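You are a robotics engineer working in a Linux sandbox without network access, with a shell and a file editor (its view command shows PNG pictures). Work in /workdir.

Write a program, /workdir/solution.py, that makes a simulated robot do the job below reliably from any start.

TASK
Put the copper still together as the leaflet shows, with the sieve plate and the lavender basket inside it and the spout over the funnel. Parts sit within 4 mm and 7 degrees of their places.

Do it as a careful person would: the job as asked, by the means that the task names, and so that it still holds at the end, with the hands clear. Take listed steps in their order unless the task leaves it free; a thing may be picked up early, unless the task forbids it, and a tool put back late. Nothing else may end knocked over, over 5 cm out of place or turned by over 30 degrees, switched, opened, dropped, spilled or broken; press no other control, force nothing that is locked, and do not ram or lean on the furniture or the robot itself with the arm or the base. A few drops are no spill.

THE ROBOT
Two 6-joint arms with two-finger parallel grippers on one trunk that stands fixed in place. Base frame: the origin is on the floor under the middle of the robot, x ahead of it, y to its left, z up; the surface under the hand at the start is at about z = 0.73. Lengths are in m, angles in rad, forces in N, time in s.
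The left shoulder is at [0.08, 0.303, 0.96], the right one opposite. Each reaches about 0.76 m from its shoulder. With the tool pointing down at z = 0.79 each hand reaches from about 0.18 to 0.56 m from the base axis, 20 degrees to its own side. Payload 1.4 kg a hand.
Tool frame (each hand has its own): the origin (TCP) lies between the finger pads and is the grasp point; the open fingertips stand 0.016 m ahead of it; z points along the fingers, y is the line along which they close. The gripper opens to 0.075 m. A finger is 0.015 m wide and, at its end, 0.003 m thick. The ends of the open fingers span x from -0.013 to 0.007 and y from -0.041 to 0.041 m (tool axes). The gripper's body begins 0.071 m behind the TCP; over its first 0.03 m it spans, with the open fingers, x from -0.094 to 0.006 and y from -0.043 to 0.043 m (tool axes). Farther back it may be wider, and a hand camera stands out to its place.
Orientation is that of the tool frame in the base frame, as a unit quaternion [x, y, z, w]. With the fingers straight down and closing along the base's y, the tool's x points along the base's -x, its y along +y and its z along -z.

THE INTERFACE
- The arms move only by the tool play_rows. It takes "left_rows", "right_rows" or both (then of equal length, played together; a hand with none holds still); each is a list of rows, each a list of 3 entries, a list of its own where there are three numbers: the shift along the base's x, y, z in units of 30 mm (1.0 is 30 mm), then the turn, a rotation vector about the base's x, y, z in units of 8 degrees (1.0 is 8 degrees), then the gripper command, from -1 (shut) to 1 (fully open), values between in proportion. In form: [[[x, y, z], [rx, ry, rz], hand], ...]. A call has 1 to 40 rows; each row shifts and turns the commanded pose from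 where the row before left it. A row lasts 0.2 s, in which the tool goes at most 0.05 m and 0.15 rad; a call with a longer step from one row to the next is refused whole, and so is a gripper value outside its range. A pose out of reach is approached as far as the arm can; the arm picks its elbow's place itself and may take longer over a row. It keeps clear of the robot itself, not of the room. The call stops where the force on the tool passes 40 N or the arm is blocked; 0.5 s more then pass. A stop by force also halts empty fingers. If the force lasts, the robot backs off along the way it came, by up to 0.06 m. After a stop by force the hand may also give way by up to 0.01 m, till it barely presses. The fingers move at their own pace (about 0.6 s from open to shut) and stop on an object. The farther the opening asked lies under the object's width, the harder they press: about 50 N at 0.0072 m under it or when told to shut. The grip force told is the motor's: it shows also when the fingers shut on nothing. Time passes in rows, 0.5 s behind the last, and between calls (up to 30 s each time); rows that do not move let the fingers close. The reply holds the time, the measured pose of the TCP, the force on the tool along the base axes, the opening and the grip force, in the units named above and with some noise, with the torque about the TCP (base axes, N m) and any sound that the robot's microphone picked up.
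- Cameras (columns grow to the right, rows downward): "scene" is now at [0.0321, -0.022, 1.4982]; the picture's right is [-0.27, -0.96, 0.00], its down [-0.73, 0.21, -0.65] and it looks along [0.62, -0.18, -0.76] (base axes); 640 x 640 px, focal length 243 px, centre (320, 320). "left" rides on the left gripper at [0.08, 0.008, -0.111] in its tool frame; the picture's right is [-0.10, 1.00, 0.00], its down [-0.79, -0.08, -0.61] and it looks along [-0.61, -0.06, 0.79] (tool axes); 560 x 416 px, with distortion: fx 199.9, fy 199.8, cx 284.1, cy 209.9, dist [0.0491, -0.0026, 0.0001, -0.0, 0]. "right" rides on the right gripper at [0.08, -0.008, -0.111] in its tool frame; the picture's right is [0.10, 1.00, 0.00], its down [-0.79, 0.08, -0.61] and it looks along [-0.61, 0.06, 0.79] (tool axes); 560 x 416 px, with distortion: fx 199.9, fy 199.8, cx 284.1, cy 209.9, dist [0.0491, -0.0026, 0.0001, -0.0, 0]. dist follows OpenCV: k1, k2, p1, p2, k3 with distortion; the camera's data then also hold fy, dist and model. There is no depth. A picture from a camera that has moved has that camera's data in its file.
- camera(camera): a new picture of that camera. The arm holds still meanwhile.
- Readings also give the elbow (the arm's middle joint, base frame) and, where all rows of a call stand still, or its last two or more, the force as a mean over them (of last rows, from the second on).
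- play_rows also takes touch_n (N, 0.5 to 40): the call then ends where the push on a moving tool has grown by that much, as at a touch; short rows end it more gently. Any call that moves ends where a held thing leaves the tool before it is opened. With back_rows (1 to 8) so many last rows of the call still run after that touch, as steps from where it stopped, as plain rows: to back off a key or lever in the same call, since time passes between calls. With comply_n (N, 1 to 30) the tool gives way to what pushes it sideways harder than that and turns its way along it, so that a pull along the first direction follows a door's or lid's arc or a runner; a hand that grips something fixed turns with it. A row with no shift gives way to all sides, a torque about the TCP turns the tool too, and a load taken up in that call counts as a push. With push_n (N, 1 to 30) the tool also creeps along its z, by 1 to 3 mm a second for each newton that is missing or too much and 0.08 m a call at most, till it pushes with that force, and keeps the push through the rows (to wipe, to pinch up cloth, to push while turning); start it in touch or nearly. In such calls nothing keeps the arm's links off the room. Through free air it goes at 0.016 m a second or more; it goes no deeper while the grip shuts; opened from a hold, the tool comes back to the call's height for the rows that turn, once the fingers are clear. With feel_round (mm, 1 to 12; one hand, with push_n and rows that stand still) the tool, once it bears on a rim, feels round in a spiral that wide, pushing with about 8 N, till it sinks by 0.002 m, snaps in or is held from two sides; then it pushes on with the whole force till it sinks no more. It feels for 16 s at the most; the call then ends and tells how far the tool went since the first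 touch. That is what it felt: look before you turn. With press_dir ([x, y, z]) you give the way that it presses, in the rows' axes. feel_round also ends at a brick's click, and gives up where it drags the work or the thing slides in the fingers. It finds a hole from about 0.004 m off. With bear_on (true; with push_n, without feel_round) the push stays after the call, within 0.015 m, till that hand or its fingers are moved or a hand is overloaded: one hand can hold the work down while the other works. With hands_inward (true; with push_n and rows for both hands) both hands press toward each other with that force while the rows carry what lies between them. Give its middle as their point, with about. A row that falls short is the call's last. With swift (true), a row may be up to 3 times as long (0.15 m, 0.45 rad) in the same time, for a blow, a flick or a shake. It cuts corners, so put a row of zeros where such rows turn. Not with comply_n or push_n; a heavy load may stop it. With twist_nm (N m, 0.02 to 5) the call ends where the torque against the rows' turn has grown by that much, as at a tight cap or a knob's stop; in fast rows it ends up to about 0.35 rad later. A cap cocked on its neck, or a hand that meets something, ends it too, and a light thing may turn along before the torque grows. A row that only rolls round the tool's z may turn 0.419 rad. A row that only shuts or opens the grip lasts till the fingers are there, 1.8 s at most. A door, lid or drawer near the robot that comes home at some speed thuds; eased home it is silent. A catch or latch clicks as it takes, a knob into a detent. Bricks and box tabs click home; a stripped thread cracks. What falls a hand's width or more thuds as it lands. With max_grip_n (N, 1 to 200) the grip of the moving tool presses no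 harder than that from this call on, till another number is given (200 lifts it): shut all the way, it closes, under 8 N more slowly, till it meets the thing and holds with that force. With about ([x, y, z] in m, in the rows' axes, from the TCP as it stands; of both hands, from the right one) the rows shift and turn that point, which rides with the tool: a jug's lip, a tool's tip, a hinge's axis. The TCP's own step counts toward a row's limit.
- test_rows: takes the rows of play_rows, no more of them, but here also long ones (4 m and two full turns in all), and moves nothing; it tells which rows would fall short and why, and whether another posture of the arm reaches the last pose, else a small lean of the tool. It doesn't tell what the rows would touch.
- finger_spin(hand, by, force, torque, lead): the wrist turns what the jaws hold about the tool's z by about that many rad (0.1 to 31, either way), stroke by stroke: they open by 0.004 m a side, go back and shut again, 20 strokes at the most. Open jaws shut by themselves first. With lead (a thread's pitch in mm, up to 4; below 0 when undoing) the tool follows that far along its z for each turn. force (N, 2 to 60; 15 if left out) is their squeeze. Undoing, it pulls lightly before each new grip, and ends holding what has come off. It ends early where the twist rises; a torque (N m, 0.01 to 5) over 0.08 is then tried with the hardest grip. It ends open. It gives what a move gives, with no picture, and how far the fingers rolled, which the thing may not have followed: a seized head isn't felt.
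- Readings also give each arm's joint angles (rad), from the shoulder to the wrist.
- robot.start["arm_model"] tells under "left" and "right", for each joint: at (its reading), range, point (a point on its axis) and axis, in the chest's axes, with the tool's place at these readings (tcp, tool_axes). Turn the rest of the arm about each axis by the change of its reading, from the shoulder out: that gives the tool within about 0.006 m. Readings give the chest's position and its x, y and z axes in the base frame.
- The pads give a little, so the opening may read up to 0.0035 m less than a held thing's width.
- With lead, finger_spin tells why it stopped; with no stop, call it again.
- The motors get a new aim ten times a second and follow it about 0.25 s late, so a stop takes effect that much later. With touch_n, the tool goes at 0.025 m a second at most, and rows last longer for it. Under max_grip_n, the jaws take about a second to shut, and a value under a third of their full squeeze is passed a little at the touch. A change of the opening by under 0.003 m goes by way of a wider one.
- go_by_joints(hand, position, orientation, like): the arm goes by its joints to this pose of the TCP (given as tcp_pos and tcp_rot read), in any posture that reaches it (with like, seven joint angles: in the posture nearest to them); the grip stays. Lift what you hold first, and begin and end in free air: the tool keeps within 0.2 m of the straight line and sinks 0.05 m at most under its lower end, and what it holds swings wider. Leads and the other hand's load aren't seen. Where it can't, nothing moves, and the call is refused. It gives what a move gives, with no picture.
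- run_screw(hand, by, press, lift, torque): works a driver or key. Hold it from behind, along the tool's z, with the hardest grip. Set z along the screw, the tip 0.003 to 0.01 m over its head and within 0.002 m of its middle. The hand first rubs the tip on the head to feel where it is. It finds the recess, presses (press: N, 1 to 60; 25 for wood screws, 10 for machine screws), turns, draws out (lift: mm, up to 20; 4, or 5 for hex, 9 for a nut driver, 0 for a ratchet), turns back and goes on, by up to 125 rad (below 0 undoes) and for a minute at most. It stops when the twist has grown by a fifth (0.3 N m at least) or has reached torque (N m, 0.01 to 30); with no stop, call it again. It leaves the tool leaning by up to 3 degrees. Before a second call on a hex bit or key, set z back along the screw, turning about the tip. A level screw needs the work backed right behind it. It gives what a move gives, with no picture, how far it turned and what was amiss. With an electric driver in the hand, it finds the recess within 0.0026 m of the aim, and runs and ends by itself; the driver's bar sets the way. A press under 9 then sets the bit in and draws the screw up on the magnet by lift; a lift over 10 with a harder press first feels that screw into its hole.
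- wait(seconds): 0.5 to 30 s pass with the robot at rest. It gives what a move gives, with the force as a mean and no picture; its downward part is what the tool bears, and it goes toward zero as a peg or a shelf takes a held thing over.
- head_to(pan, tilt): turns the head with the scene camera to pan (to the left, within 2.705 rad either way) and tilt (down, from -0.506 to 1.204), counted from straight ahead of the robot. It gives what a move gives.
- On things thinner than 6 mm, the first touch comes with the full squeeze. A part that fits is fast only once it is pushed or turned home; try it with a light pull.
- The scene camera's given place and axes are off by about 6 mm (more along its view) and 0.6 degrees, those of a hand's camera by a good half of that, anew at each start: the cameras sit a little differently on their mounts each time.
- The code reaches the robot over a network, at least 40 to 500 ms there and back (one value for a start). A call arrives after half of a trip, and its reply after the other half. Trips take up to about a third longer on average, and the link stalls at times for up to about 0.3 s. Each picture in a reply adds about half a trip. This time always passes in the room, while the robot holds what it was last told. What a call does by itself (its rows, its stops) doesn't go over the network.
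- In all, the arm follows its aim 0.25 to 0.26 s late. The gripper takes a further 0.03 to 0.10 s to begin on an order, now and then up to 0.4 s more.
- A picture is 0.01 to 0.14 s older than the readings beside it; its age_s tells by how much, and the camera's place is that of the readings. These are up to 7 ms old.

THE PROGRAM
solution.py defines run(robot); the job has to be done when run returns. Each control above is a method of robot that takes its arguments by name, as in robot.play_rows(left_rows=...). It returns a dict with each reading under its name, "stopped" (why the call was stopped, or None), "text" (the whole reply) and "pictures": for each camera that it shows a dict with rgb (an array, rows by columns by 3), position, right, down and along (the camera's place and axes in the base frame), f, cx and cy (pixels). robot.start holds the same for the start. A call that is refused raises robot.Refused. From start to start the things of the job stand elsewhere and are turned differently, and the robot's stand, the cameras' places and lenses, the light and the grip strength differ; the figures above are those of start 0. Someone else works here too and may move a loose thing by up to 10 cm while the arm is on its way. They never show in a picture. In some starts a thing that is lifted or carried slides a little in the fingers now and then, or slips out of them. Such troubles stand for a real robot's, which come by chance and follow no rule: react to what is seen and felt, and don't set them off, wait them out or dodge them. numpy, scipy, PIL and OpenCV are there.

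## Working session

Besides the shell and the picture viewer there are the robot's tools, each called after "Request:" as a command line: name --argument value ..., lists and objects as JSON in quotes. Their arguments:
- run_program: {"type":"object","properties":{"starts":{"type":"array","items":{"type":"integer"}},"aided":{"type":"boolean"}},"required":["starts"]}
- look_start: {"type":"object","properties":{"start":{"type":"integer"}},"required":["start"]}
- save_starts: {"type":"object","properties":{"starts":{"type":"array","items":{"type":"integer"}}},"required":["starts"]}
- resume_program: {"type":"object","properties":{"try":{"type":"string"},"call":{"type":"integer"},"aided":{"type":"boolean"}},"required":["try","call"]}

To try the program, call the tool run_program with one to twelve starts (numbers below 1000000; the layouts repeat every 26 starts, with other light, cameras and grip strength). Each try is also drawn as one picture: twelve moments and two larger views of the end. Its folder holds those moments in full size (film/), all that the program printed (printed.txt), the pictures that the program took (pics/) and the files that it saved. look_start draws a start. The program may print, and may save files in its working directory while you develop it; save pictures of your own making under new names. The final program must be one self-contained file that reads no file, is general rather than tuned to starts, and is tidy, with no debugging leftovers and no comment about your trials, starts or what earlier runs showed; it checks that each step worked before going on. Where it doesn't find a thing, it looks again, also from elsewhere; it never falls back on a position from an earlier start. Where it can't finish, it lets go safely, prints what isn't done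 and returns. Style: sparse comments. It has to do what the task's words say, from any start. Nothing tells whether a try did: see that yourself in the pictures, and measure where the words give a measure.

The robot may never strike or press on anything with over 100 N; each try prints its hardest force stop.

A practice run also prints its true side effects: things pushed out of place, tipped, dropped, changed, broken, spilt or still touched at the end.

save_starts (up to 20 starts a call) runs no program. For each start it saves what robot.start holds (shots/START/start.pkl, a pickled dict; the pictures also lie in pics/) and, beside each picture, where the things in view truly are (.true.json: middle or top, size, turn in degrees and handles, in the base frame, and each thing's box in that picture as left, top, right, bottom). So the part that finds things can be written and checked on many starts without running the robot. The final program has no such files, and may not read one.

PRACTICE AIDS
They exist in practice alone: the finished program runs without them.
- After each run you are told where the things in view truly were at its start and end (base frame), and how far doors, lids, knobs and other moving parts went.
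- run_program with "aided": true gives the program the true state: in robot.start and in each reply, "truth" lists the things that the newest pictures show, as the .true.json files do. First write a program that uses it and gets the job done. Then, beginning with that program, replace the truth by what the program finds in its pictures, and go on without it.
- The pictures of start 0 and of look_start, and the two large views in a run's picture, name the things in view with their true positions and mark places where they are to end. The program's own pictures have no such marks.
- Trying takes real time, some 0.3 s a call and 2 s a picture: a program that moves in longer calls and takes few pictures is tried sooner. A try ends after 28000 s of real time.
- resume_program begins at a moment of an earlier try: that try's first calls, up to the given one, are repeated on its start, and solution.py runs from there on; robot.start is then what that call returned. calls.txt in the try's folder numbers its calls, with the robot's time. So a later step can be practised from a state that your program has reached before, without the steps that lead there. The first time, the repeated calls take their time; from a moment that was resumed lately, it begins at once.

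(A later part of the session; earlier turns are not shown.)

```bash
cd /workdir; ls; wc -l src/*; ls dev; cat solution.py; cat dev/stub.py; cat dev/mk.py
```

```text
dev
lay.py
pics
runs
shots
solution.py
src
start0
   344 src/a_geom.py
    79 src/b_arm.py
   116 src/c_shapes.py
   173 src/d_view.py
   245 src/e_belief.py
    78 src/f_rig.py
   149 src/g_find.py
   415 src/h_world.py
   333 src/i_plan.py
   592 src/j_task.py
  2524 total
__pycache__
arm3.py
cal1.py
calib0.py
cls.py
colours.pkl
colours.py
core.py
crops.py
data.py
dg.py
ed.py
errfit.py
errfit2.py
errfit3.py
ex.py
fit1.pkl
fitfinger.py
fitshape.py
gr.py
info1.pkl
kin0.py
lag.py
lg.py
m.py
mk.py
mkworlds.py
mont.py
mont2.py
ov.py
ov2.py
replay.py
room.py
room2.py
room3.py
room4.py
sfm.py
shapes0.py
show.py
spy.py
src_v1
src_v2
src_v3
src_v4
src_v5
src_v6
st.py
st2.py
stub.py
sw.pkl
sw2.pkl
t_att.py
t_b2.py
t_big.py
t_cam.py
t_creep.py
t_drift.py
t_fall.py
t_g.py
t_mount.py
t_p8.py
t_p9.py
t_plan.py
t_plan2.py
t_plan3.py
t_press.py
t_route.py
t_seed.py
t_slide.py
t_small.py
t_small0.py
t_sup.py
t_sw.py
t_sw2.py
t_sw3.py
t_sw4.py
t_sw5.py
t_sw6.py
t_th.py
t_zoom.py
th.pkl
truths.pkl
vs.py
worlds
wr.py
x_fine.py
x_fric.py
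x_spiral.py
z.py
z2.py
import sys,os; os.environ['OMP_NUM_THREADS']=os.environ['OPENBLAS_NUM_THREADS']='1'; sys.path.insert(0,'/workdir/dev')
from spy import *
def run(robot): go(robot,lambda r:Dropper(r,lambda g:['swan','flask','pillar']))
import sys,os; os.environ['OMP_NUM_THREADS']=os.environ['OPENBLAS_NUM_THREADS']='1'; sys.path.insert(0,'/workdir/dev')
from spy import *
def run(robot): go(robot)
"""joins src into one file without the practice hooks"""
import glob,sys
t=''.join(open(f).read() for f in sorted(glob.glob('/workdir/src/*.py')))
t=''.join(l for l in t.splitlines(True) if not l.rstrip().endswith('#dev'))
open(sys.argv[1],'w').write(t)
L=t.splitlines();print(len(L),'lines;',sum(len(l)>120 for l in L),'over 120')
```

```bash
cd /workdir/src; cat a_geom.py b_arm.py
```

```text
"""Assembles the copper still: model-based vision, self-calibration, regrasp planning and guarded insertion."""
import collections
import contextlib
import functools
import itertools

import cv2
import numpy as np
from scipy.sparse.csgraph import dijkstra
from scipy.spatial import ConvexHull

cv2.setNumThreads(1)
MM, DEG = 1e-3, np.pi / 180
X, Y, Z = np.eye(3)
TABLE = 0.73
norm = np.linalg.norm


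# ---------------------------------------------------------------- geometry

def rot(vector):
    return cv2.Rodrigues(np.asarray(vector, float))[0]


def rotvec(R):
    axis = np.array([R[2, 1] - R[1, 2], R[0, 2] - R[2, 0], R[1, 0] - R[0, 1]]) / 2
    sine, cosine = norm(axis), (R[0, 0] + R[1, 1] + R[2, 2] - 1) / 2
    if sine < 1e-6:
        return axis if cosine > 0 else cv2.Rodrigues(np.ascontiguousarray(R[:3, :3]))[0].ravel()
    return axis * np.arctan2(sine, cosine) / sine


def turns(axis, angles):
    """Rotation matrices about the x, y or z axis (0, 1, 2) for an array of angles."""
    c, s = np.cos(angles), np.sin(angles)
    i, j = (axis + 1) % 3, (axis + 2) % 3
    R = np.zeros(np.shape(angles) + (3, 3))
    R[..., axis, axis], R[..., i, i], R[..., j, j], R[..., i, j], R[..., j, i] = 1, c, c, -s, s
    return R


def spins(count, period=2 * np.pi):
    return turns(2, np.arange(count) * period / count)


def frame(p=(0, 0, 0), R=np.eye(3)):
    T = np.zeros(np.broadcast_shapes(np.shape(p)[:-1], np.shape(R)[:-2]) + (4, 4))
    T[..., :3, :3], T[..., :3, 3], T[..., 3, 3] = R, p, 1
    return T


def flat(x, y, z, yaw=0.0):
    return frame((x, y, z), turns(2, yaw))


def inv(T):
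    R = np.swapaxes(T[..., :3, :3], -1, -2)
    return frame(-(R @ T[..., :3, 3:])[..., 0], R)


def apply(T, points):
    return points @ np.swapaxes(T[..., :3, :3], -1, -2) + (T[..., None, :3, 3] if T.ndim > 2 else T[:3, 3])


def shifted(T, by):
    return frame(T[..., :3, 3] + by, T[..., :3, :3])


def nudged(T, twist):
    return frame(T[:3, 3] + twist[:3], rot(twist[3:]) @ T[:3, :3])


def difference(A, B):
    return np.r_[A[:3, 3] - B[:3, 3], rotvec(A[:3, :3] @ B[:3, :3].T)]


def unit(v):
    return v / (norm(v, axis=-1, keepdims=True) + 1e-12)


def cross(a, b):
    return a[..., [1, 2, 0]] * b[..., [2, 0, 1]] - a[..., [2, 0, 1]] * b[..., [1, 2, 0]]


def dot(a, b):
    return np.einsum('...i,...i->...', a, b)


def skew(v):
    return np.array([[0, -v[2], v[1]], [v[2], 0, -v[0]], [-v[1], v[0], 0]])


def lever(p):
    """Turns a twist about the point p into a twist about the origin."""
    A = np.eye(6)
    A[:3, 3:] = skew(p)
    return A


def aligning(a, b):
    """The smallest rotation that takes the direction a to b."""
    axis = cross(a, b)
    if norm(axis) < 1e-9:
        return np.eye(3) if a @ b > 0 else rot(np.pi * unit(cross(a, a[[1, 2, 0]] + 0.1 * X)))
    return rot(unit(axis) * np.arctan2(norm(axis), a @ b))


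def tilt_of(T):
    return np.arccos(np.clip(T[..., 2, 2], -1, 1))


def yaw_of(T):
    return np.arctan2(T[..., 1, 0] - T[..., 0, 1], T[..., 0, 0] + T[..., 1, 1])


def wrap(angle, period=2 * np.pi):
    return (angle + period / 2) % period - period / 2


def spread(lengths, step):
    """Evenly spaced samples on several curves: the curve of each sample and its fraction along it."""
    counts = np.ceil(np.asarray(lengths) / step).astype(int)
    which = np.repeat(np.arange(len(counts)), counts)
    return which, (np.arange(len(which)) - (np.cumsum(counts) - counts)[which] + 0.5) / counts[which]


def segment_distance(points, a, b):
    """Distances from points (..., n, 3) to segments (..., m, 3), as (..., n, m)."""
    d, p = (b - a)[..., None, :, :], points[..., None, :] - a[..., None, :, :]
    t = np.clip(dot(p, d) / (dot(d, d) + 1e-12), 0, 1)
    return norm(p - t[..., None] * d, axis=-1)


ANY, COPPER, BRASS, BLUE, PURPLE, BLACK, WHITE, STEEL, PINE, WALNUT, GREY, GREEN = range(12)


def edge_rows(point, tangent, side, lift, near, far, tag):
    """Edge samples: place, direction, the side facing away from colour `near`, a way off the surface, colours."""
    rows = np.empty((len(point), 15))
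    rows[:, :3], rows[:, 3:6], rows[:, 6:9], rows[:, 9:12] = point, tangent, side, lift
    rows[:, 12], rows[:, 13], rows[:, 14] = near, far, tag
    return rows


class Lathe:
    """A solid of revolution. Profile in mm, from the bottom outwards and up; a third entry changes the colour."""

    def __init__(self, profile, at=(0, 0, 0), vague=()):
        self.at, self.vague = np.array(at) * MM, list(vague)
        self.rz = np.array([p[:2] for p in profile], float) * MM
        colours = itertools.accumulate(profile[1:-1], lambda c, p: p[2] if p[2:] else c, initial=profile[0][2])
        self.colour = np.array(list(colours))
        self.length = norm(np.diff(self.rz, axis=0), axis=1)
        self.along = np.diff(self.rz, axis=0) / self.length[:, None]
        self.normal = self.along[:, ::-1] * (1, -1)
        self.offset = dot(self.normal, self.rz[:-1])

    @staticmethod
    def swept(rz, phi):
        return np.stack([rz[:, 0] * np.cos(phi), rz[:, 0] * np.sin(phi), rz[:, 1]], 1)

    def edges(self, eye, step):
        eye = eye - self.at
        rho, phi0 = np.hypot(*eye[:2]) + 1e-9, np.arctan2(eye[1], eye[0])
        cosine = (self.offset - self.normal[:, 1] * eye[2]) / (self.normal[:, 0] * rho + 1e-12)
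        k, t = spread(self.length * (abs(cosine) < 1) * (self.length > 0.4 * step), step)
        phi = phi0 + np.r_[np.arccos(cosine[k]), -np.arccos(cosine[k])]
        k, t = np.tile(k, 2), np.tile(t, 2)
        out = self.swept(self.normal[k], phi)
        flanks = edge_rows(self.swept(self.rz[k] + self.along[k] * (t * self.length[k])[:, None], phi) + self.at,
                           self.swept(self.along[k], phi), out, out, self.colour[k], ANY, k + t)
        radii = self.rz[1:-1, 0].copy()
        radii[[v - 1 for v in self.vague]] = 0
        k, t = spread(2 * np.pi * radii, step)
        phi = phi0 + 2 * np.pi * t
        point = self.swept(self.rz[k + 1], phi)
        n0, n1 = self.swept(self.normal[k], phi), self.swept(self.normal[k + 1], phi)
        front0, front1 = dot(n0, eye - point) > 0, dot(n1, eye - point) > 0
        c0, c1 = self.colour[k], self.colour[k + 1]
        both = front0 & front1
        keep = (both & ((dot(n0, n1) < 0.6) | (c0 != c1))) | (
            (front0 != front1) & (dot(self.normal[k], self.along[k + 1]) < 0))
        side = np.where(both[:, None], self.swept(self.along[k] + self.along[k + 1], phi), n0 + n1)
        rims = edge_rows(point + self.at, np.stack([-np.sin(phi), np.cos(phi), 0 * phi], 1), side, unit(n0 + n1),
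                         np.where(front0, c0, c1), np.where(both, c1, ANY), k + 1)
        return np.vstack([flanks, rims[keep]])

    def hides(self, eye, points):
        o, d = eye - self.at, points - eye
        nr, nz = self.normal.T
        c, dz = self.offset - nz * o[2], nz * d[:, 2:]
        dd, od, oo = dot(d[:, :2], d[:, :2])[:, None], (d[:, :2] @ o[:2])[:, None], o[:2] @ o[:2]
        a, b = nr ** 2 * dd - dz ** 2 + 1e-18, nr ** 2 * od + dz * c
        disc = c * c * dd + 2 * c * dz * od + dz * dz * oo - nr ** 2 * (oo * dd - od * od)
        root = abs(nr) * np.sqrt(np.maximum(disc, 0))
        t = np.array([-b - root, -b + root]) / a
        r = np.sqrt(np.maximum(oo + t * (2 * od + t * dd), 0)) - self.rz[:-1, 0]
        z = o[2] + t * d[:, 2:] - self.rz[:-1, 1]
        s = r * self.along[:, 0] + z * self.along[:, 1]
        return ((t > 0) & (t < 1) & (s >= 0) & (s <= self.length) & (abs(r * nr + z * nz) < 1e-6)).any((0, 2))

    def cloud(self, step):
        k, t = spread(self.length, step)
        rz = np.vstack([self.rz[k] + self.along[k] * (t * self.length[k])[:, None], self.rz[1:-1]])
        k, t = spread(2 * np.pi * rz[:, 0], step)
        return self.swept(rz[k], 2 * np.pi * t) + self.at


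class Hull:
    """A convex solid from its corners in mm."""

    def __init__(self, corners, colour, crease=0.6):
        self.corners, self.colour, self.crease = np.array(corners, float) * MM, colour, crease
        hull = ConvexHull(self.corners)
        self.triangles, planes = hull.simplices, hull.equations
        self.planes = planes[np.unique(planes.round(6), axis=0, return_index=True)[1]]
        pairs = [(f, g) for f, near in enumerate(hull.neighbors) for g in near
                 if f < g and planes[f, :3] @ planes[g, :3] < 0.99999]
        self.ends = np.array([np.intersect1d(*hull.simplices[[f, g]]) for f, g in pairs])
        self.faces = planes[np.array(pairs), :3]

    def edges(self, eye, step):
        a, b = self.corners[self.ends.T]
        front = dot(self.faces, (eye - a)[:, None]) > 0
        both = front.all(1)
        keep = np.where(both, dot(self.faces[:, 0], self.faces[:, 1]) < self.crease, front.any(1))
        k, t = spread(norm(b - a, axis=1) * keep, step)
        out = unit(self.faces.sum(1))[k]
        side = np.where(both[k, None], (self.faces[:, 1] - self.faces[:, 0])[k], out)
        return edge_rows(a[k] + (b - a)[k] * t[:, None], unit(b - a)[k], side, out, self.colour,
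                         np.where(both[k], self.colour, ANY), k + t)

    def hides(self, eye, points):
        rate = (points - eye) @ self.planes[:, :3].T
        t = -(self.planes[:, :3] @ eye + self.planes[:, 3]) / (rate + 1e-15)
        return np.where(rate < 0, t, 0).max(1, initial=0) < np.where(rate >= 0, t, 1).min(1, initial=1)

    def distance(self, points):
        return (points @ self.planes[:, :3].T + self.planes[:, 3]).max(-1)

    def cloud(self, step):
        points = []
        for a, b, c in self.corners[self.triangles]:
            a, b, c = max([(a, b, c), (b, c, a), (c, a, b)], key=lambda t: -norm(t[1] - t[2]))
            for s in np.linspace(0, 1, int(max(norm(b - a), norm(c - a)) / step) + 2):
                points.append(np.linspace(a + s * (b - a), a + s * (c - a), int(s * norm(b - c) / step) + 2))
        return np.vstack(points)


def box(x, y, z, colour):
    return Hull(list(itertools.product(x, y, z)), colour)


class Tube:
    """A round tube along a path in mm."""

    def __init__(self, path, radius, colour):
        self.path, self.radius, self.colour = np.array(path, float) * MM, radius * MM, colour

    def samples(self, step):
        d = np.diff(self.path, axis=0)
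        k, t = spread(norm(d, axis=1), step)
        return self.path[k] + d[k] * t[:, None], unit(d)[k], k + t

    def edges(self, eye, step):
        centre, tangent, tag = self.samples(step)
        out = unit(cross(tangent, eye - centre))
        return np.vstack([edge_rows(centre + s * self.radius * out, tangent, s * out, s * out, self.colour, ANY, tag)
                          for s in (1, -1)])

    def hides(self, eye, points):
        centres = self.samples(0.7 * self.radius)[0]
        return segment_distance(centres, np.broadcast_to(eye, points.shape), points).min(0) < self.radius

    def cloud(self, step):
        centre, tangent, _ = self.samples(step)
        u = unit(cross(tangent, Y + 0.01 * X))
        v = cross(tangent, u)
        return np.vstack([centre + self.radius * (np.cos(a) * u + np.sin(a) * v) for a in np.arange(8) * np.pi / 4])


class Mark:
    """A closed outline on a level face, anticlockwise in mm: the rim of a hole or a label."""

    def __init__(self, outline, z, inside, outside):
        self.path = np.array([(*p, z) for p in list(outline) + [outline[0]]], float) * MM
        self.colour, self.outside = inside, outside

    def edges(self, eye, step):
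        d = np.diff(self.path, axis=0)
        run = np.r_[0, np.cumsum(norm(d, axis=1))]
        place = np.interp(spread(run[-1:], step)[1] * run[-1], run, np.arange(len(run)))
        k = place.astype(int)
        return edge_rows(self.path[k] + d[k] * (place - k)[:, None], unit(d)[k], cross(unit(d)[k], Z), Z,
                         self.colour, self.outside, place)

    def hides(self, eye, points):
        return np.zeros(len(points), bool)

    def cloud(self, step):
        return self.path


def circle(x, y, r):
    return [(x + r * np.cos(a), y + r * np.sin(a)) for a in np.arange(48) * np.pi / 24]


def rectangle(x, y, a, b):
    return [(x - a, y - b), (x + a, y - b), (x + a, y + b), (x - a, y + b)]


def thinned(points, step):
    return points[np.unique(np.floor(points / step).astype(int), axis=0, return_index=True)[1]]


class Shape:
    def __init__(self, *pieces, step=3 * MM):
        self.pieces, clouds = pieces, [p.cloud(step) for p in pieces]
        self.cloud = thinned(np.vstack(clouds), 0.8 * step)
        self.centre = (self.cloud.min(0) + self.cloud.max(0)) / 2
        self.radius = norm(self.cloud - self.centre, axis=1).max() + step / 2
        self.girth = np.median(np.ptp(self.cloud, axis=0))
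        hulls = [ConvexHull(np.vstack([c, c - 0.1 * MM * Z]) if isinstance(p, Mark) else c)
                 for p, c in zip(pieces, clouds)]
        self.hulls, self.planes = [h.points[h.vertices] for h in hulls], [h.equations for h in hulls]
        self.colours = {int(c) for p in pieces for c in np.ravel(p.colour)}

    def distance(self, points):
        """Roughly how far points lie outside the convex pieces."""
        return np.min([(points @ planes[:, :3].T + planes[:, 3]).max(-1) for planes in self.planes], 0)

    def hides(self, eye, points):
        hidden = np.zeros(len(points), bool)
        near = np.flatnonzero(segment_distance(self.centre[None], np.broadcast_to(eye, points.shape), points)[0]
                              < self.radius)
        if len(near):
            hidden[near] = np.any([p.hides(eye, points[near]) for p in self.pieces], 0)
        return hidden

    def edges(self, eye, step):
        parts = [p.edges(eye, step) for p in self.pieces]
        rows = np.vstack(parts)
        rows[:, 14] += 100 * np.repeat(np.arange(len(parts)), [len(p) for p in parts])
        return rows[~self.hides(eye, rows[:, :3] + 0.25 * MM * rows[:, 9:12])]


# ---------------------------------------------------------------- the arms

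HANDS = {'left': 1, 'right': -1}
DOWN = np.diag([-1.0, 1.0, -1.0])
UPPER_ARM, FOREARM, WRIST, TOOL = 0.264, np.array([0.245, 0, 0.06]), 0.074, np.array([0.044, 0, 0.1663])
LOWEST = np.array([-2.5, -1.53, 0.035, -1.535, -1.535, -2.059])
HIGHEST = np.array([2.5, 2.05, 3.05, 1.535, 1.535, 2.059])
OPEN = 0.075


def other(hand):
    return 'left' if hand == 'right' else 'right'


def root(hand):
    return np.array([0.06, 0.3 * HANDS[hand], 0.96])


def chain(hand, q):
    """For joint angles (..., 6): a point on each joint's axis, the axes and the tool's pose."""
    swing = turns(2, q[..., 0])
    shoulder = root(hand) + 0.02 * swing[..., 0]
    elbow = shoulder + UPPER_ARM * (swing @ turns(1, q[..., 1]))[..., 2]
    pitch = elbow + swing @ turns(1, q[..., 1] + q[..., 2] - np.pi / 2) @ FOREARM
    link = swing @ turns(1, q[..., 1:4].sum(-1) - np.pi)
    wrist = pitch - WRIST * link[..., 2]
    flange = link @ turns(0, q[..., 4])
    R = flange @ turns(2, q[..., 5]) @ DOWN
    points = np.stack([root(hand) + 0 * wrist, shoulder, elbow, pitch, wrist, wrist], -2)
    axes = np.stack([swing[..., 2], swing[..., 1], swing[..., 1], swing[..., 1], link[..., 0], flange[..., 2]], -2)
    return points, axes, frame(wrist + R @ TOOL, R)


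def forward(hand, q):
    return chain(hand, q)[2]


def inverse(hand, T):
    """Joint angles for tool poses (..., 4, 4) and how far they are from the nearest limit (below 0: out of reach)."""
    wrist = T[..., :3, 3] - T[..., :3, :3] @ TOOL - root(hand)
    swing = np.arctan2(wrist[..., 1], wrist[..., 0])
    M = turns(2, -swing) @ T[..., :3, :3] @ DOWN
    pitch = np.arctan2(M[..., 0, 2], M[..., 2, 2])
    r = np.hypot(wrist[..., 0], wrist[..., 1]) - 0.02 + WRIST * np.sin(pitch)
    z = wrist[..., 2] + WRIST * np.cos(pitch)
    fore = norm(FOREARM)
    cosine = (r * r + z * z - UPPER_ARM ** 2 - fore ** 2) / (2 * UPPER_ARM * fore)
    bend = np.arccos(np.clip(cosine, -1, 1))
    shoulder = np.arctan2(r, z) - np.arctan2(fore * np.sin(bend), UPPER_ARM + fore * np.cos(bend))
    elbow = bend + np.arctan2(FOREARM[2], FOREARM[0])
    q = np.stack([swing, shoulder, elbow, pitch + np.pi - shoulder - elbow,
                  -np.arcsin(np.clip(M[..., 1, 2], -1, 1)), np.arctan2(M[..., 1, 0], M[..., 1, 1])], -1)
    return q, np.minimum(np.minimum(q - LOWEST, HIGHEST - q).min(-1), (bend - 0.25) / 2)


def sag(hand, q):
    """Gravity's torque on joints 2 to 6, one column each."""
    points, axes, T = chain(hand, q)
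    torque = dot(cross(points[4] + T[:3, :3] @ (0.01, 0, 0.06) - points, -Z), axes)
    for j, mass in enumerate((0.6, 0.5, 0.3)):
        torque[:j + 2] += mass * dot(cross(points[j + 1:j + 3].mean(0) - points, -Z), axes)[:j + 2]
    return np.diag(torque)[:, 1:]


def pointing(azimuth, lean):
    """The tool leaning away from straight down towards an azimuth, its fingers closing level."""
    return turns(2, azimuth) @ turns(1, -np.asarray(lean)) @ DOWN


def camera_mount(side):
    axes = np.array([[-0.0973 * side, 0.9953, 0], [-0.7877, -0.0769 * side, -0.6113],
                     [-0.6084, -0.0597 * side, 0.7914]])
    u, _, v = np.linalg.svd(axes.T)
    return frame((0.080, 0.008 * side, -0.1113), u @ v)


MOUNT = {hand: camera_mount(side) for hand, side in HANDS.items()}
```

```bash
cd /workdir/src; cat c_shapes.py d_view.py
```

```text
# ---------------------------------------------------------------- the kit (mm)

class Part:
    """A shape, where it belongs on its parent, how many ways round it fits (0: any) and where to pinch it."""

    def __init__(self, parent, seat, ways, grips, *pieces):
        self.parent, self.seat, self.ways, self.grips = parent, np.array(seat) * MM, ways, grips
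        self.shape = Shape(*pieces)


SWAN_PATH = [(-52.2, 0, 72.4), (-35.9, 0, 81.8), (-18.5, 0, 84.9), (3.3, 0, 81.6), (22.7, 0, 71.8), (41.1, 0, 55),
             (53.5, 0, 38.5), (59.3, 0, 25.7), (60, 0, 15)]
# A grip is a stretch of an axis and the width round it. The parts are listed in the leaflet's order.
PARTS = {
    'flask': Part('base', (97, 0, 10), 0, [(2, 27.5, 34), (38, 48, 17)],
                  Lathe([(0, 0, BLUE), (15.8, 0), (17, 1.3), (17, 27.7), (8.5, 38), (8.5, 48), (0, 48)])),
    'pillar': Part('base', (35, 0, 4), 4, [(35, 78, 18)], box((-9, 9), (-9, 9), (0, 78), PINE)),
    'burner': Part('base', (-85, 0, 16), 0, [(1, 17.5, 30)],
                   Lathe([(0, 0, BRASS), (14, 0), (15, 1), (15, 17.5), (12, 20.7), (7, 22), (7, 26), (2.8, 26, WHITE),
                          (2.8, 31), (0, 31)])),
    'funnel': Part('flask', (0, 0, 36), 0, [(21.6, 30, 34)],
                   Lathe([(2.5, 0, WHITE), (4.3, 0), (4.3, 9.4), (17, 21.6), (17, 30), (15.2, 30), (15.2, 23),
                          (2.5, 10.9), (2.5, 0.01)])),
    'stove': Part('base', (-85, 0, 16), 0, [(26, 48, 58)],
                  Lathe([(26.5, 0, BLACK), (29, 0), (29, 48), (26.5, 48), (26.5, 0.01)])),
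    'bucket': Part('pillar', (0, 0, 68), 1, [(32, 69, 56.6)],
                   Lathe([(0, 10, COPPER), (28.3, 10), (28.3, 68.7), (27.5, 70), (26.2, 70), (25.8, 68), (25.8, 12.5),
                          (0, 12.5)], vague=[6]),
                   box((-19, 19), (-19, 19), (0, 10), BRASS),
                   Tube([(28, 0, 20), (59.5, 0, 19), (62, 0, 16.5), (62, 0, 9)], 3, BRASS)),
    'boiler': Part('stove', (0, 0, 42), 0, [(56, 70, 42)],
                   Lathe([(0, 0, COPPER), (23.7, 0), (24.6, 1.9), (29.5, 5.6), (34.3, 13.1), (36.3, 24.1),
                          (36.6, 26.7, BRASS), (37.3, 28), (36.6, 29.3, COPPER), (34.8, 41.4), (27.4, 50.8), (21, 56),
                          (21, 70), (18.6, 70), (18.6, 56), (0, 56)], vague=[13, 14])),
    'coil': Part('bucket', (0, 0, 12.5), 0, [(65, 78, 18), (20, 42, 48)],
                 Lathe([(0, 0, COPPER), (23.6, 0), (24.9, 1.2), (24.9, 3), (24, 4), (24, 42), (18, 42), (18, 3),
                        (4.3, 3), (4.3, 65), (9, 65), (9, 78), (6.6, 78), (5.2, 75), (5.2, 68), (0, 68)],
                       vague=[4, 5, 6, 7, 8])),
    'sieve': Part('boiler', (0, 0, 53.5), 0, [(16.4, 26, 12)],
                  Lathe([(0, 0, STEEL), (17, 0), (17, 2), (2.4, 2, BRASS), (2.4, 16.4), (6, 16.4), (6, 25.5), (5, 26.5),
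                         (0, 26.5)])),
    'column': Part('boiler', (0, 0, 62), 0, [(22, 52, 42)],
                   Lathe([(13, 0, COPPER), (16.8, 0), (16.8, 8), (21, 8), (21, 43.5, BRASS), (21.6, 45), (21.6, 47.3),
                          (21, 48.7, COPPER), (21, 52), (18.6, 52), (18.6, 25), (13, 25), (13, 0.01)], vague=[10, 11])),
    'basket': Part('column', (0, 0, 24), 0, [(28, 37.5, 12), (1, 16, 34.4)],
                   Lathe([(0, 0, ANY), (16, 0), (17.2, 1.1), (17.2, 16), (15.8, 15.8, PURPLE), (2.4, 15.2, ANY),
                          (2.4, 28, BRASS), (6, 28), (6, 37), (5, 38), (0, 38)], vague=[5])),
    'helmet': Part('column', (0, 0, 44), 0, [(46, 56, 18)],
                   Lathe([(0, 0, COPPER), (16.8, 0), (16.8, 8), (21, 8), (25.1, 12), (27.8, 19.7), (26.6, 28.1),
                          (20.3, 36.1), (11.8, 41.6), (9, 45.7), (9, 56), (6.6, 56), (5.2, 53), (5.2, 46), (0, 46)])),
    'swan': Part('helmet', (60, 0, -9), 1, [((-60, 0, 76), (-60, 0, 91), 18), ((-20, 0, 85), (0, 0, 82.3), 8.8)],
                 Lathe([(0, 56, BRASS), (2.6, 56), (4, 59), (4, 65), (9, 65), (9, 91), (4.2, 91), (4.2, 77.5),
                        (0, 77.5)], at=(-60, 0, 0), vague=[7]),
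                 Lathe([(0, 0, BRASS), (2.6, 0), (4, 3), (4, 9), (8, 9), (8, 17), (0, 17)], at=(60, 0, 0)),
                 Tube(SWAN_PATH, 4.2, COPPER)),
    'thermometer': Part('swan', (-60, 0, 77.5), 0, [(21, 31, 26)],
                        Lathe([(0, 0, STEEL), (2.9, 0), (2.9, 21), (13, 21), (13, 31), (12.2, 31, WHITE), (0, 31)])),
}
MAKESHIFT_GRIPS = {
    'pillar': [(0, 35, 18)], 'funnel': [(0, 9.4, 8.6)], 'stove': [(0, 26, 58)], 'bucket': [(10, 32, 56.6)],
    'boiler': [(0, 4, 54)], 'coil': [(0, 20, 48.5)], 'sieve': [(-1, 3, 34)], 'column': [(0, 8, 33.6), (8, 22, 42)],
    'helmet': [(0, 8, 33.6), (18, 26, 55)], 'thermometer': [(2, 19, 5.8)],
    'swan': [((60, 0, 9), (60, 0, 17), 16), ((-60, 0, 65), (-60, 0, 76), 18)]
            + [(SWAN_PATH[k], SWAN_PATH[k + 1], 8.8) for k in (1, 3, 4, 5)],
}
SHAPES = {name: part.shape for name, part in PARTS.items()} | {
    'base': Shape(box((-145, 145), (-60, 60), (0, 16), WALNUT),
                  Lathe([(16.3, 16, BRASS), (25.3, 16), (25.3, 20), (23.7, 22), (16.3, 22), (16.3, 16.01)],
                        at=(-85, 0, 0)),
                  Mark(circle(97, 0, 18), 16, WALNUT, WALNUT), Mark(rectangle(35, 0, 9.6, 9.6), 16, WALNUT, WALNUT),
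                  Mark(rectangle(0, -47, 45, 6.5), 16, WHITE, WALNUT)),
    'boiler board': Shape(box((-100, 100), (-145, 145), (0, 12), PINE)),
    'cooler board': Shape(box((-100, 100), (-145, 145), (0, 16), PINE),
                          Lathe([(0, 16, PINE), (9, 16), (9, 72), (0, 72)], at=(-60, 112, 0))),
    'leaflet': Shape(Hull([(x, y, z) for x in (-210, 210) for y, z in ((-96, 0), (-92, 0), (44, 264), (40, 265))], ANY),
                     step=4 * MM),
    'table': Shape(Hull([(x, y, z) for x, y in rectangle(0, 0, 350, 530) for z in (0, -0.1)], GREY), step=0.05),
}
SWAN_SIDES = [aligning(unit(np.array([-0.075, side, -0.1])), Z) for side in (1, -1)]
TUB = Shape(PARTS['bucket'].shape.pieces[0])


# ---------------------------------------------------------------- the gripper (mm, tool axes)

def finger(side):
    sections = [(15, -2.6, 6.6, -0.3, 2.6), (-12, -26, 6.9, -0.2, 6.9), (-30.2, -42.3, 7.8, 1.2, 13.3),
                (-48, -65.7, 8, 2.7, 20.5), (-55, -88.5, 8.1, 2.6, 22.6), (-67, -89, 8.5, 3.5, 22)]
    hulls = [Hull([(x, side * y, s[0]) for s in pair for x in s[1:3] for y in s[3:]], BLACK, crease=-2)
             for pair in zip(sections, sections[1:])]
    for hull in hulls:
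        z = hull.corners[hull.ends, 2]
        real = (z[:, 0] != z[:, 1]) | (z[:, 0] > 0)
        hull.ends, hull.faces = hull.ends[real], hull.faces[real]
    return Shape(*hulls)


FINGERS = {side: finger(side) for side in (1, -1)}
PALM = Shape(box((-94, 8), (-60, 60), (-84, -67), BLACK), box((-94, 8), (-46, 46), (-101, -84), BLACK),
             box((-60, -20), (-40, 40), (-70, -60), BLACK),
             Lathe([(0, -200, BLACK), (32, -200), (32, -101), (0, -101)], at=(-44, 0, 0)), step=6 * MM)
CAMERAS = {hand: Shape(Hull(apply(mount, box((-14, 14), (-14, 14), (-27, -1), BLACK).corners) / MM, BLACK),
                       Tube([(-15, 0, -118), apply(mount, -0.015 * Z) / MM], 8, BLACK), step=6 * MM)
           for hand, mount in MOUNT.items()}
LIMB_RADIUS = 0.047
PLATFORM = Shape(box((-170, 168), (-445, 445), (810, 842), BLACK), step=0.05)


def limbs(hand, q):
    """Centres of the spheres that cover an arm from its upper arm to its wrist."""
    points, axes, _ = chain(hand, q)
    shoulder, elbow, pitch, wrist = (points[..., k, :] for k in (1, 2, 3, 4))
    return np.stack([shoulder + t * (elbow - shoulder) for t in (0.6, 0.8)]
                    + [elbow + t * (pitch - elbow) for t in np.linspace(0, 1, 6)]
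                    + [wrist, wrist + 0.04 * axes[..., 4, :]], -2)


# ---------------------------------------------------------------- pictures

GLARE = 0.4  # pixels by which the bright side of an edge spreads over the dark one

# Mean, spread and correlations of each material's log colour (R/G, G/B, G) relative to the table's.
MATERIALS = {
    COPPER: (0.54, 0.57, -0.73, 0.14, 0.18, 0.40, 0.85, -0.72, -0.59),
    BRASS: (0.21, 0.56, -0.34, 0.08, 0.22, 0.44, 0.83, -0.68, -0.49),
    BLUE: (-0.28, -0.33, -0.13, 0.08, 0.08, 0.22, 0.76, -0.34, 0),
    PURPLE: (0.19, -0.44, -0.67, 0.05, 0.08, 0.25, 0, 0, 0),
    BLACK: (0.01, -0.04, -1.3, 0.055, 0.07, 0.40, 0.69, 0, 0),
    WHITE: (0.02, 0, 0.24, 0.035, 0.04, 0.30, 0.6, 0, -0.3),
    STEEL: (0, -0.03, -0.08, 0.04, 0.05, 0.32, 0.75, 0, -0.2),
    PINE: (0.16, 0.19, -0.10, 0.046, 0.07, 0.22, 0.88, -0.47, -0.44),
    WALNUT: (0.13, 0.05, -0.45, 0.06, 0.06, 0.25, 0.86, -0.75, -0.65),
    GREY: (0, 0, 0, 0.038, 0.045, 0.16, 0.85, 0, 0),
    GREEN: (-0.38, 0.1, -0.5, 0.1, 0.06, 0.3, -0.3, 0.3, 0),
}
TINT_LOW, TINT_STEP, TINT_BINS = np.array([-1, -1, -3]), np.array([0.025, 0.025, 0.125]), np.array([88, 100, 36])


def tints(rgb):
    r, g, b = np.moveaxis(np.log(rgb + np.float32(6)), -1, 0)
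    return np.stack([r - g, g - b, g], -1)


def likeness_table():
    """For each material and tint: how well the material explains it, next to the one that does so best."""
    grid = (np.indices(TINT_BINS).reshape(3, -1).T + 0.5) * TINT_STEP + TINT_LOW
    density = np.full((len(MATERIALS) + 1, len(grid)), 0.02, np.float32)
    for colour, (*m, ab, al, bl) in MATERIALS.items():
        cov = np.array([[1, ab, al], [ab, 1, bl], [al, bl, 1]]) * np.outer(m[3:], m[3:])
        far = dot((grid - m[:3]) @ np.linalg.inv(cov), grid - m[:3])
        density[colour] = 0.07 * (1 + far / 5) ** -4 / np.sqrt(np.linalg.det(cov))
    density[ANY] = density.max(0)
    return density / (density + 0.1 * density[ANY]) * 1.1


LIKENESS = likeness_table()


class View:
    """One picture with its lens, and the camera pose that is believed for it."""

    def __init__(self, name, picture):
        self.name, self.rgb = name, np.ascontiguousarray(picture['rgb'][..., :3], np.uint8)
        u, _, v = np.linalg.svd(np.array([picture['right'], picture['down'], picture['along']], float).T)
        self.told = self.pose = frame(picture['position'], u @ v)
        self.f = np.array([picture['f'], picture.get('fy', picture['f'])], float)
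        self.c = np.array([picture['cx'], picture['cy']], float)
        self.k = np.array(picture.get('dist', (0, 0)), float)[:2]
        self.size = np.array(self.rgb.shape[1::-1])
        self.q, self.width, self.seen, self.fixed, self.blockers, self.white = {}, {}, {}, [], [], None

    def balance(self):
        """Takes the table's colour from the spots where it should be bare."""
        spots = np.mgrid[0.27:0.8:0.02, -0.5:0.3:0.02, TABLE:1].reshape(3, -1).T
        spots = spots[self.project(spots)[1]]
        spots = spots[~self.hidden(spots + MM * Z)]
        x, y = self.project(spots)[0].astype(int).T
        seen = tints(self.rgb[y, x] if len(spots) > 20 else self.rgb[::9, ::9].reshape(-1, 3))
        self.white = np.array([-0.04, -0.03, 4.9])
        for width in (2.5, 2, 1.5, 1, 1):
            weight = np.exp(-0.5 * norm((seen - self.white) / (0.04, 0.04, 0.25) / width, axis=1) ** 2) + 1e-12
            self.white = weight @ seen / weight.sum()

    def tint_bins(self, rgb):
        if self.white is None:
            self.balance()
        bins = ((tints(rgb) - self.white - TINT_LOW) / TINT_STEP).astype(int)
        return np.ravel_multi_index(np.moveaxis(bins, -1, 0), TINT_BINS, 'clip').astype(np.int32)

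    def project(self, points):
        """Pixels of world points, and whether they lie in the picture."""
        p = (points - self.pose[:3, 3]) @ self.pose[:3, :3]
        x = p[..., :2] / np.maximum(p[..., 2:], 1e-3)
        r2 = np.minimum(dot(x, x), 4)[..., None]
        pixels = x * (1 + r2 * (self.k[0] + r2 * self.k[1])) * self.f + self.c
        return pixels, (p[..., 2] > 0.02) & (pixels > 3).all(-1) & (pixels < self.size - 4).all(-1)

    def slope(self, points):
        """How the pixels of world points move with them, (n, 2, 3)."""
        p = (points - self.pose[:3, 3]) @ self.pose[:3, :3]
        x = p[:, :2] / p[:, 2:]
        r2 = dot(x, x)[:, None, None]
        lens = (1 + r2 * (self.k[0] + r2 * self.k[1])) * np.eye(2) \
            + 2 * (self.k[0] + 2 * r2 * self.k[1]) * x[:, :, None] * x[:, None]
        pinhole = np.concatenate([np.broadcast_to(np.eye(2), lens.shape), -x[:, :, None]], 2) / p[:, 2:, None]
        return self.f[:, None] * lens @ pinhole @ self.pose[:3, :3].T

    def may_show(self, shape, T):
        towards = apply(T, shape.centre) - self.pose[:3, 3]
        distance = norm(towards)
        if distance < 1.2 * shape.radius:
            return True
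        off_axis = np.arccos(towards @ self.pose[:3, 2] / distance)
        return off_axis < 1.05 + np.arcsin(shape.radius / distance) and shape.radius * self.f[0] > 4 * distance

    def hidden(self, points, skip=None):
        hidden = np.zeros(len(points), bool)
        for name, shape, T in self.blockers:
            if name != skip and len(points):
                back = inv(T)
                hidden |= shape.hides(apply(back, self.pose[:3, 3]), apply(back, points))
        return hidden


class Outline:
    """The edges of a shape as a view should show them, and the picture's edges found near them."""

    def __init__(self, view, shape, T, name=None, spacing=2.5, alone=False):
        eye = view.pose[:3, 3]
        self.view, self.range = view, norm(apply(T, shape.centre) - eye)
        step = max(spacing * self.range / view.f[0], shape.radius / 40)
        rows = shape.edges(apply(inv(T), eye), step)
        points = apply(T, rows[:, :3])
        keep = view.project(points)[1]
        if not alone:
            keep[keep] = ~view.hidden(points[keep] + 0.4 * MM * rows[keep, 9:12] @ T[:3, :3].T, name)
        rows, points = rows[keep], points[keep]
        slope = view.slope(points)
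        tangent = (slope @ (rows[:, 3:6] @ T[:3, :3].T)[..., None])[..., 0]
        side = (slope @ (rows[:, 6:9] @ T[:3, :3].T)[..., None])[..., 0]
        normal = unit(tangent[:, ::-1] * (1, -1))
        self.normal = normal * np.where(dot(normal, side) < 0, -1, 1)[:, None]
        self.rows, self.points, self.pixels = rows, points, view.project(points)[0]
        self.weight = np.minimum(norm(tangent, axis=1) * step / spacing, 1)
        pull = np.einsum('ni,nij->nj', self.normal, slope)
        self.jacobian = np.hstack([pull, cross(points, pull)])

    def __len__(self):
        return len(self.points)

    def search(self, reach, count=4):
        """Keeps the strongest edges across each sample within `reach` pixels, with their plausibility."""
        offsets = np.arange(-reach - 0.5, reach + 0.6, 0.5)
        at = (self.pixels[:, None] + self.normal[:, None] * offsets[:, None]).astype(np.float32)
        gx, gy = (cv2.remap(g, at, None, cv2.INTER_CUBIC) for g in gradients(self.view))
        nx, ny = self.normal.T[:, :, None, None].astype(np.float32)
        across, along = norm(gx * nx + gy * ny, axis=2), norm(gy * nx - gx * ny, axis=2)
        before, middle, after = across[:, :-2], across[:, 1:-1], across[:, 2:]
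        strength = np.maximum(middle - 1.5 * along[:, 1:-1], 0) * (middle > before) * (middle >= after)
        best = np.argsort(-strength / (1 + abs(offsets[1:-1]) / reach), axis=1)[:, :count]
        before, middle, after, strength = (np.take_along_axis(a, best, 1) for a in (before, middle, after, strength))
        peak = np.clip((after - before) / (2 * middle - before - after + 1e-6), -2, 2)
        self.found = offsets[1:-1][best] + 0.25 * peak
        at = self.pixels[:, None] + self.normal[:, None] * self.found[..., None]
        near, far = (cv2.remap(self.view.rgb, (at + s * self.normal[:, None]).astype(np.float32), None,
                               cv2.INTER_LINEAR).astype(int) for s in (-1.5, 1.5))
        self.found += GLARE * (far - near).sum(2) / ((far + near).sum(2) + 3)
        self.trust = strength / (strength + 6)
        for rgb, colour in ((near, self.rows[:, 12:13]), (far, self.rows[:, 13:14])):
            self.trust *= 0.12 + 0.88 * LIKENESS[colour.astype(int), self.view.tint_bins(rgb)]
        return self

    def match(self, moved, blur):
        """For samples moved by so many pixels: how sure each has an edge, and how far on that edge lies."""
        miss = self.found - moved[:, None]
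        share = self.trust * np.exp(-0.5 * (miss / np.reshape(blur, (-1, 1))) ** 2)
        total = share.sum(1)
        return self.weight * total / (total + 0.15), (share * miss).sum(1) / (total + 1e-9)

    def support(self, moved=0.0, blur=0.8):
        return self.match(moved + np.zeros(len(self)), blur)[0].sum() / (self.weight.sum() + 1e-9)


@functools.lru_cache(6)
def gradients(view):
    image = view.rgb.astype(np.float32)
    image = cv2.GaussianBlur(image + 0.7 * (image - image.mean(2, keepdims=True)), (0, 0), 0.5)
    return cv2.Scharr(image, -1, 1, 0) / 32, cv2.Scharr(image, -1, 0, 1) / 32
```

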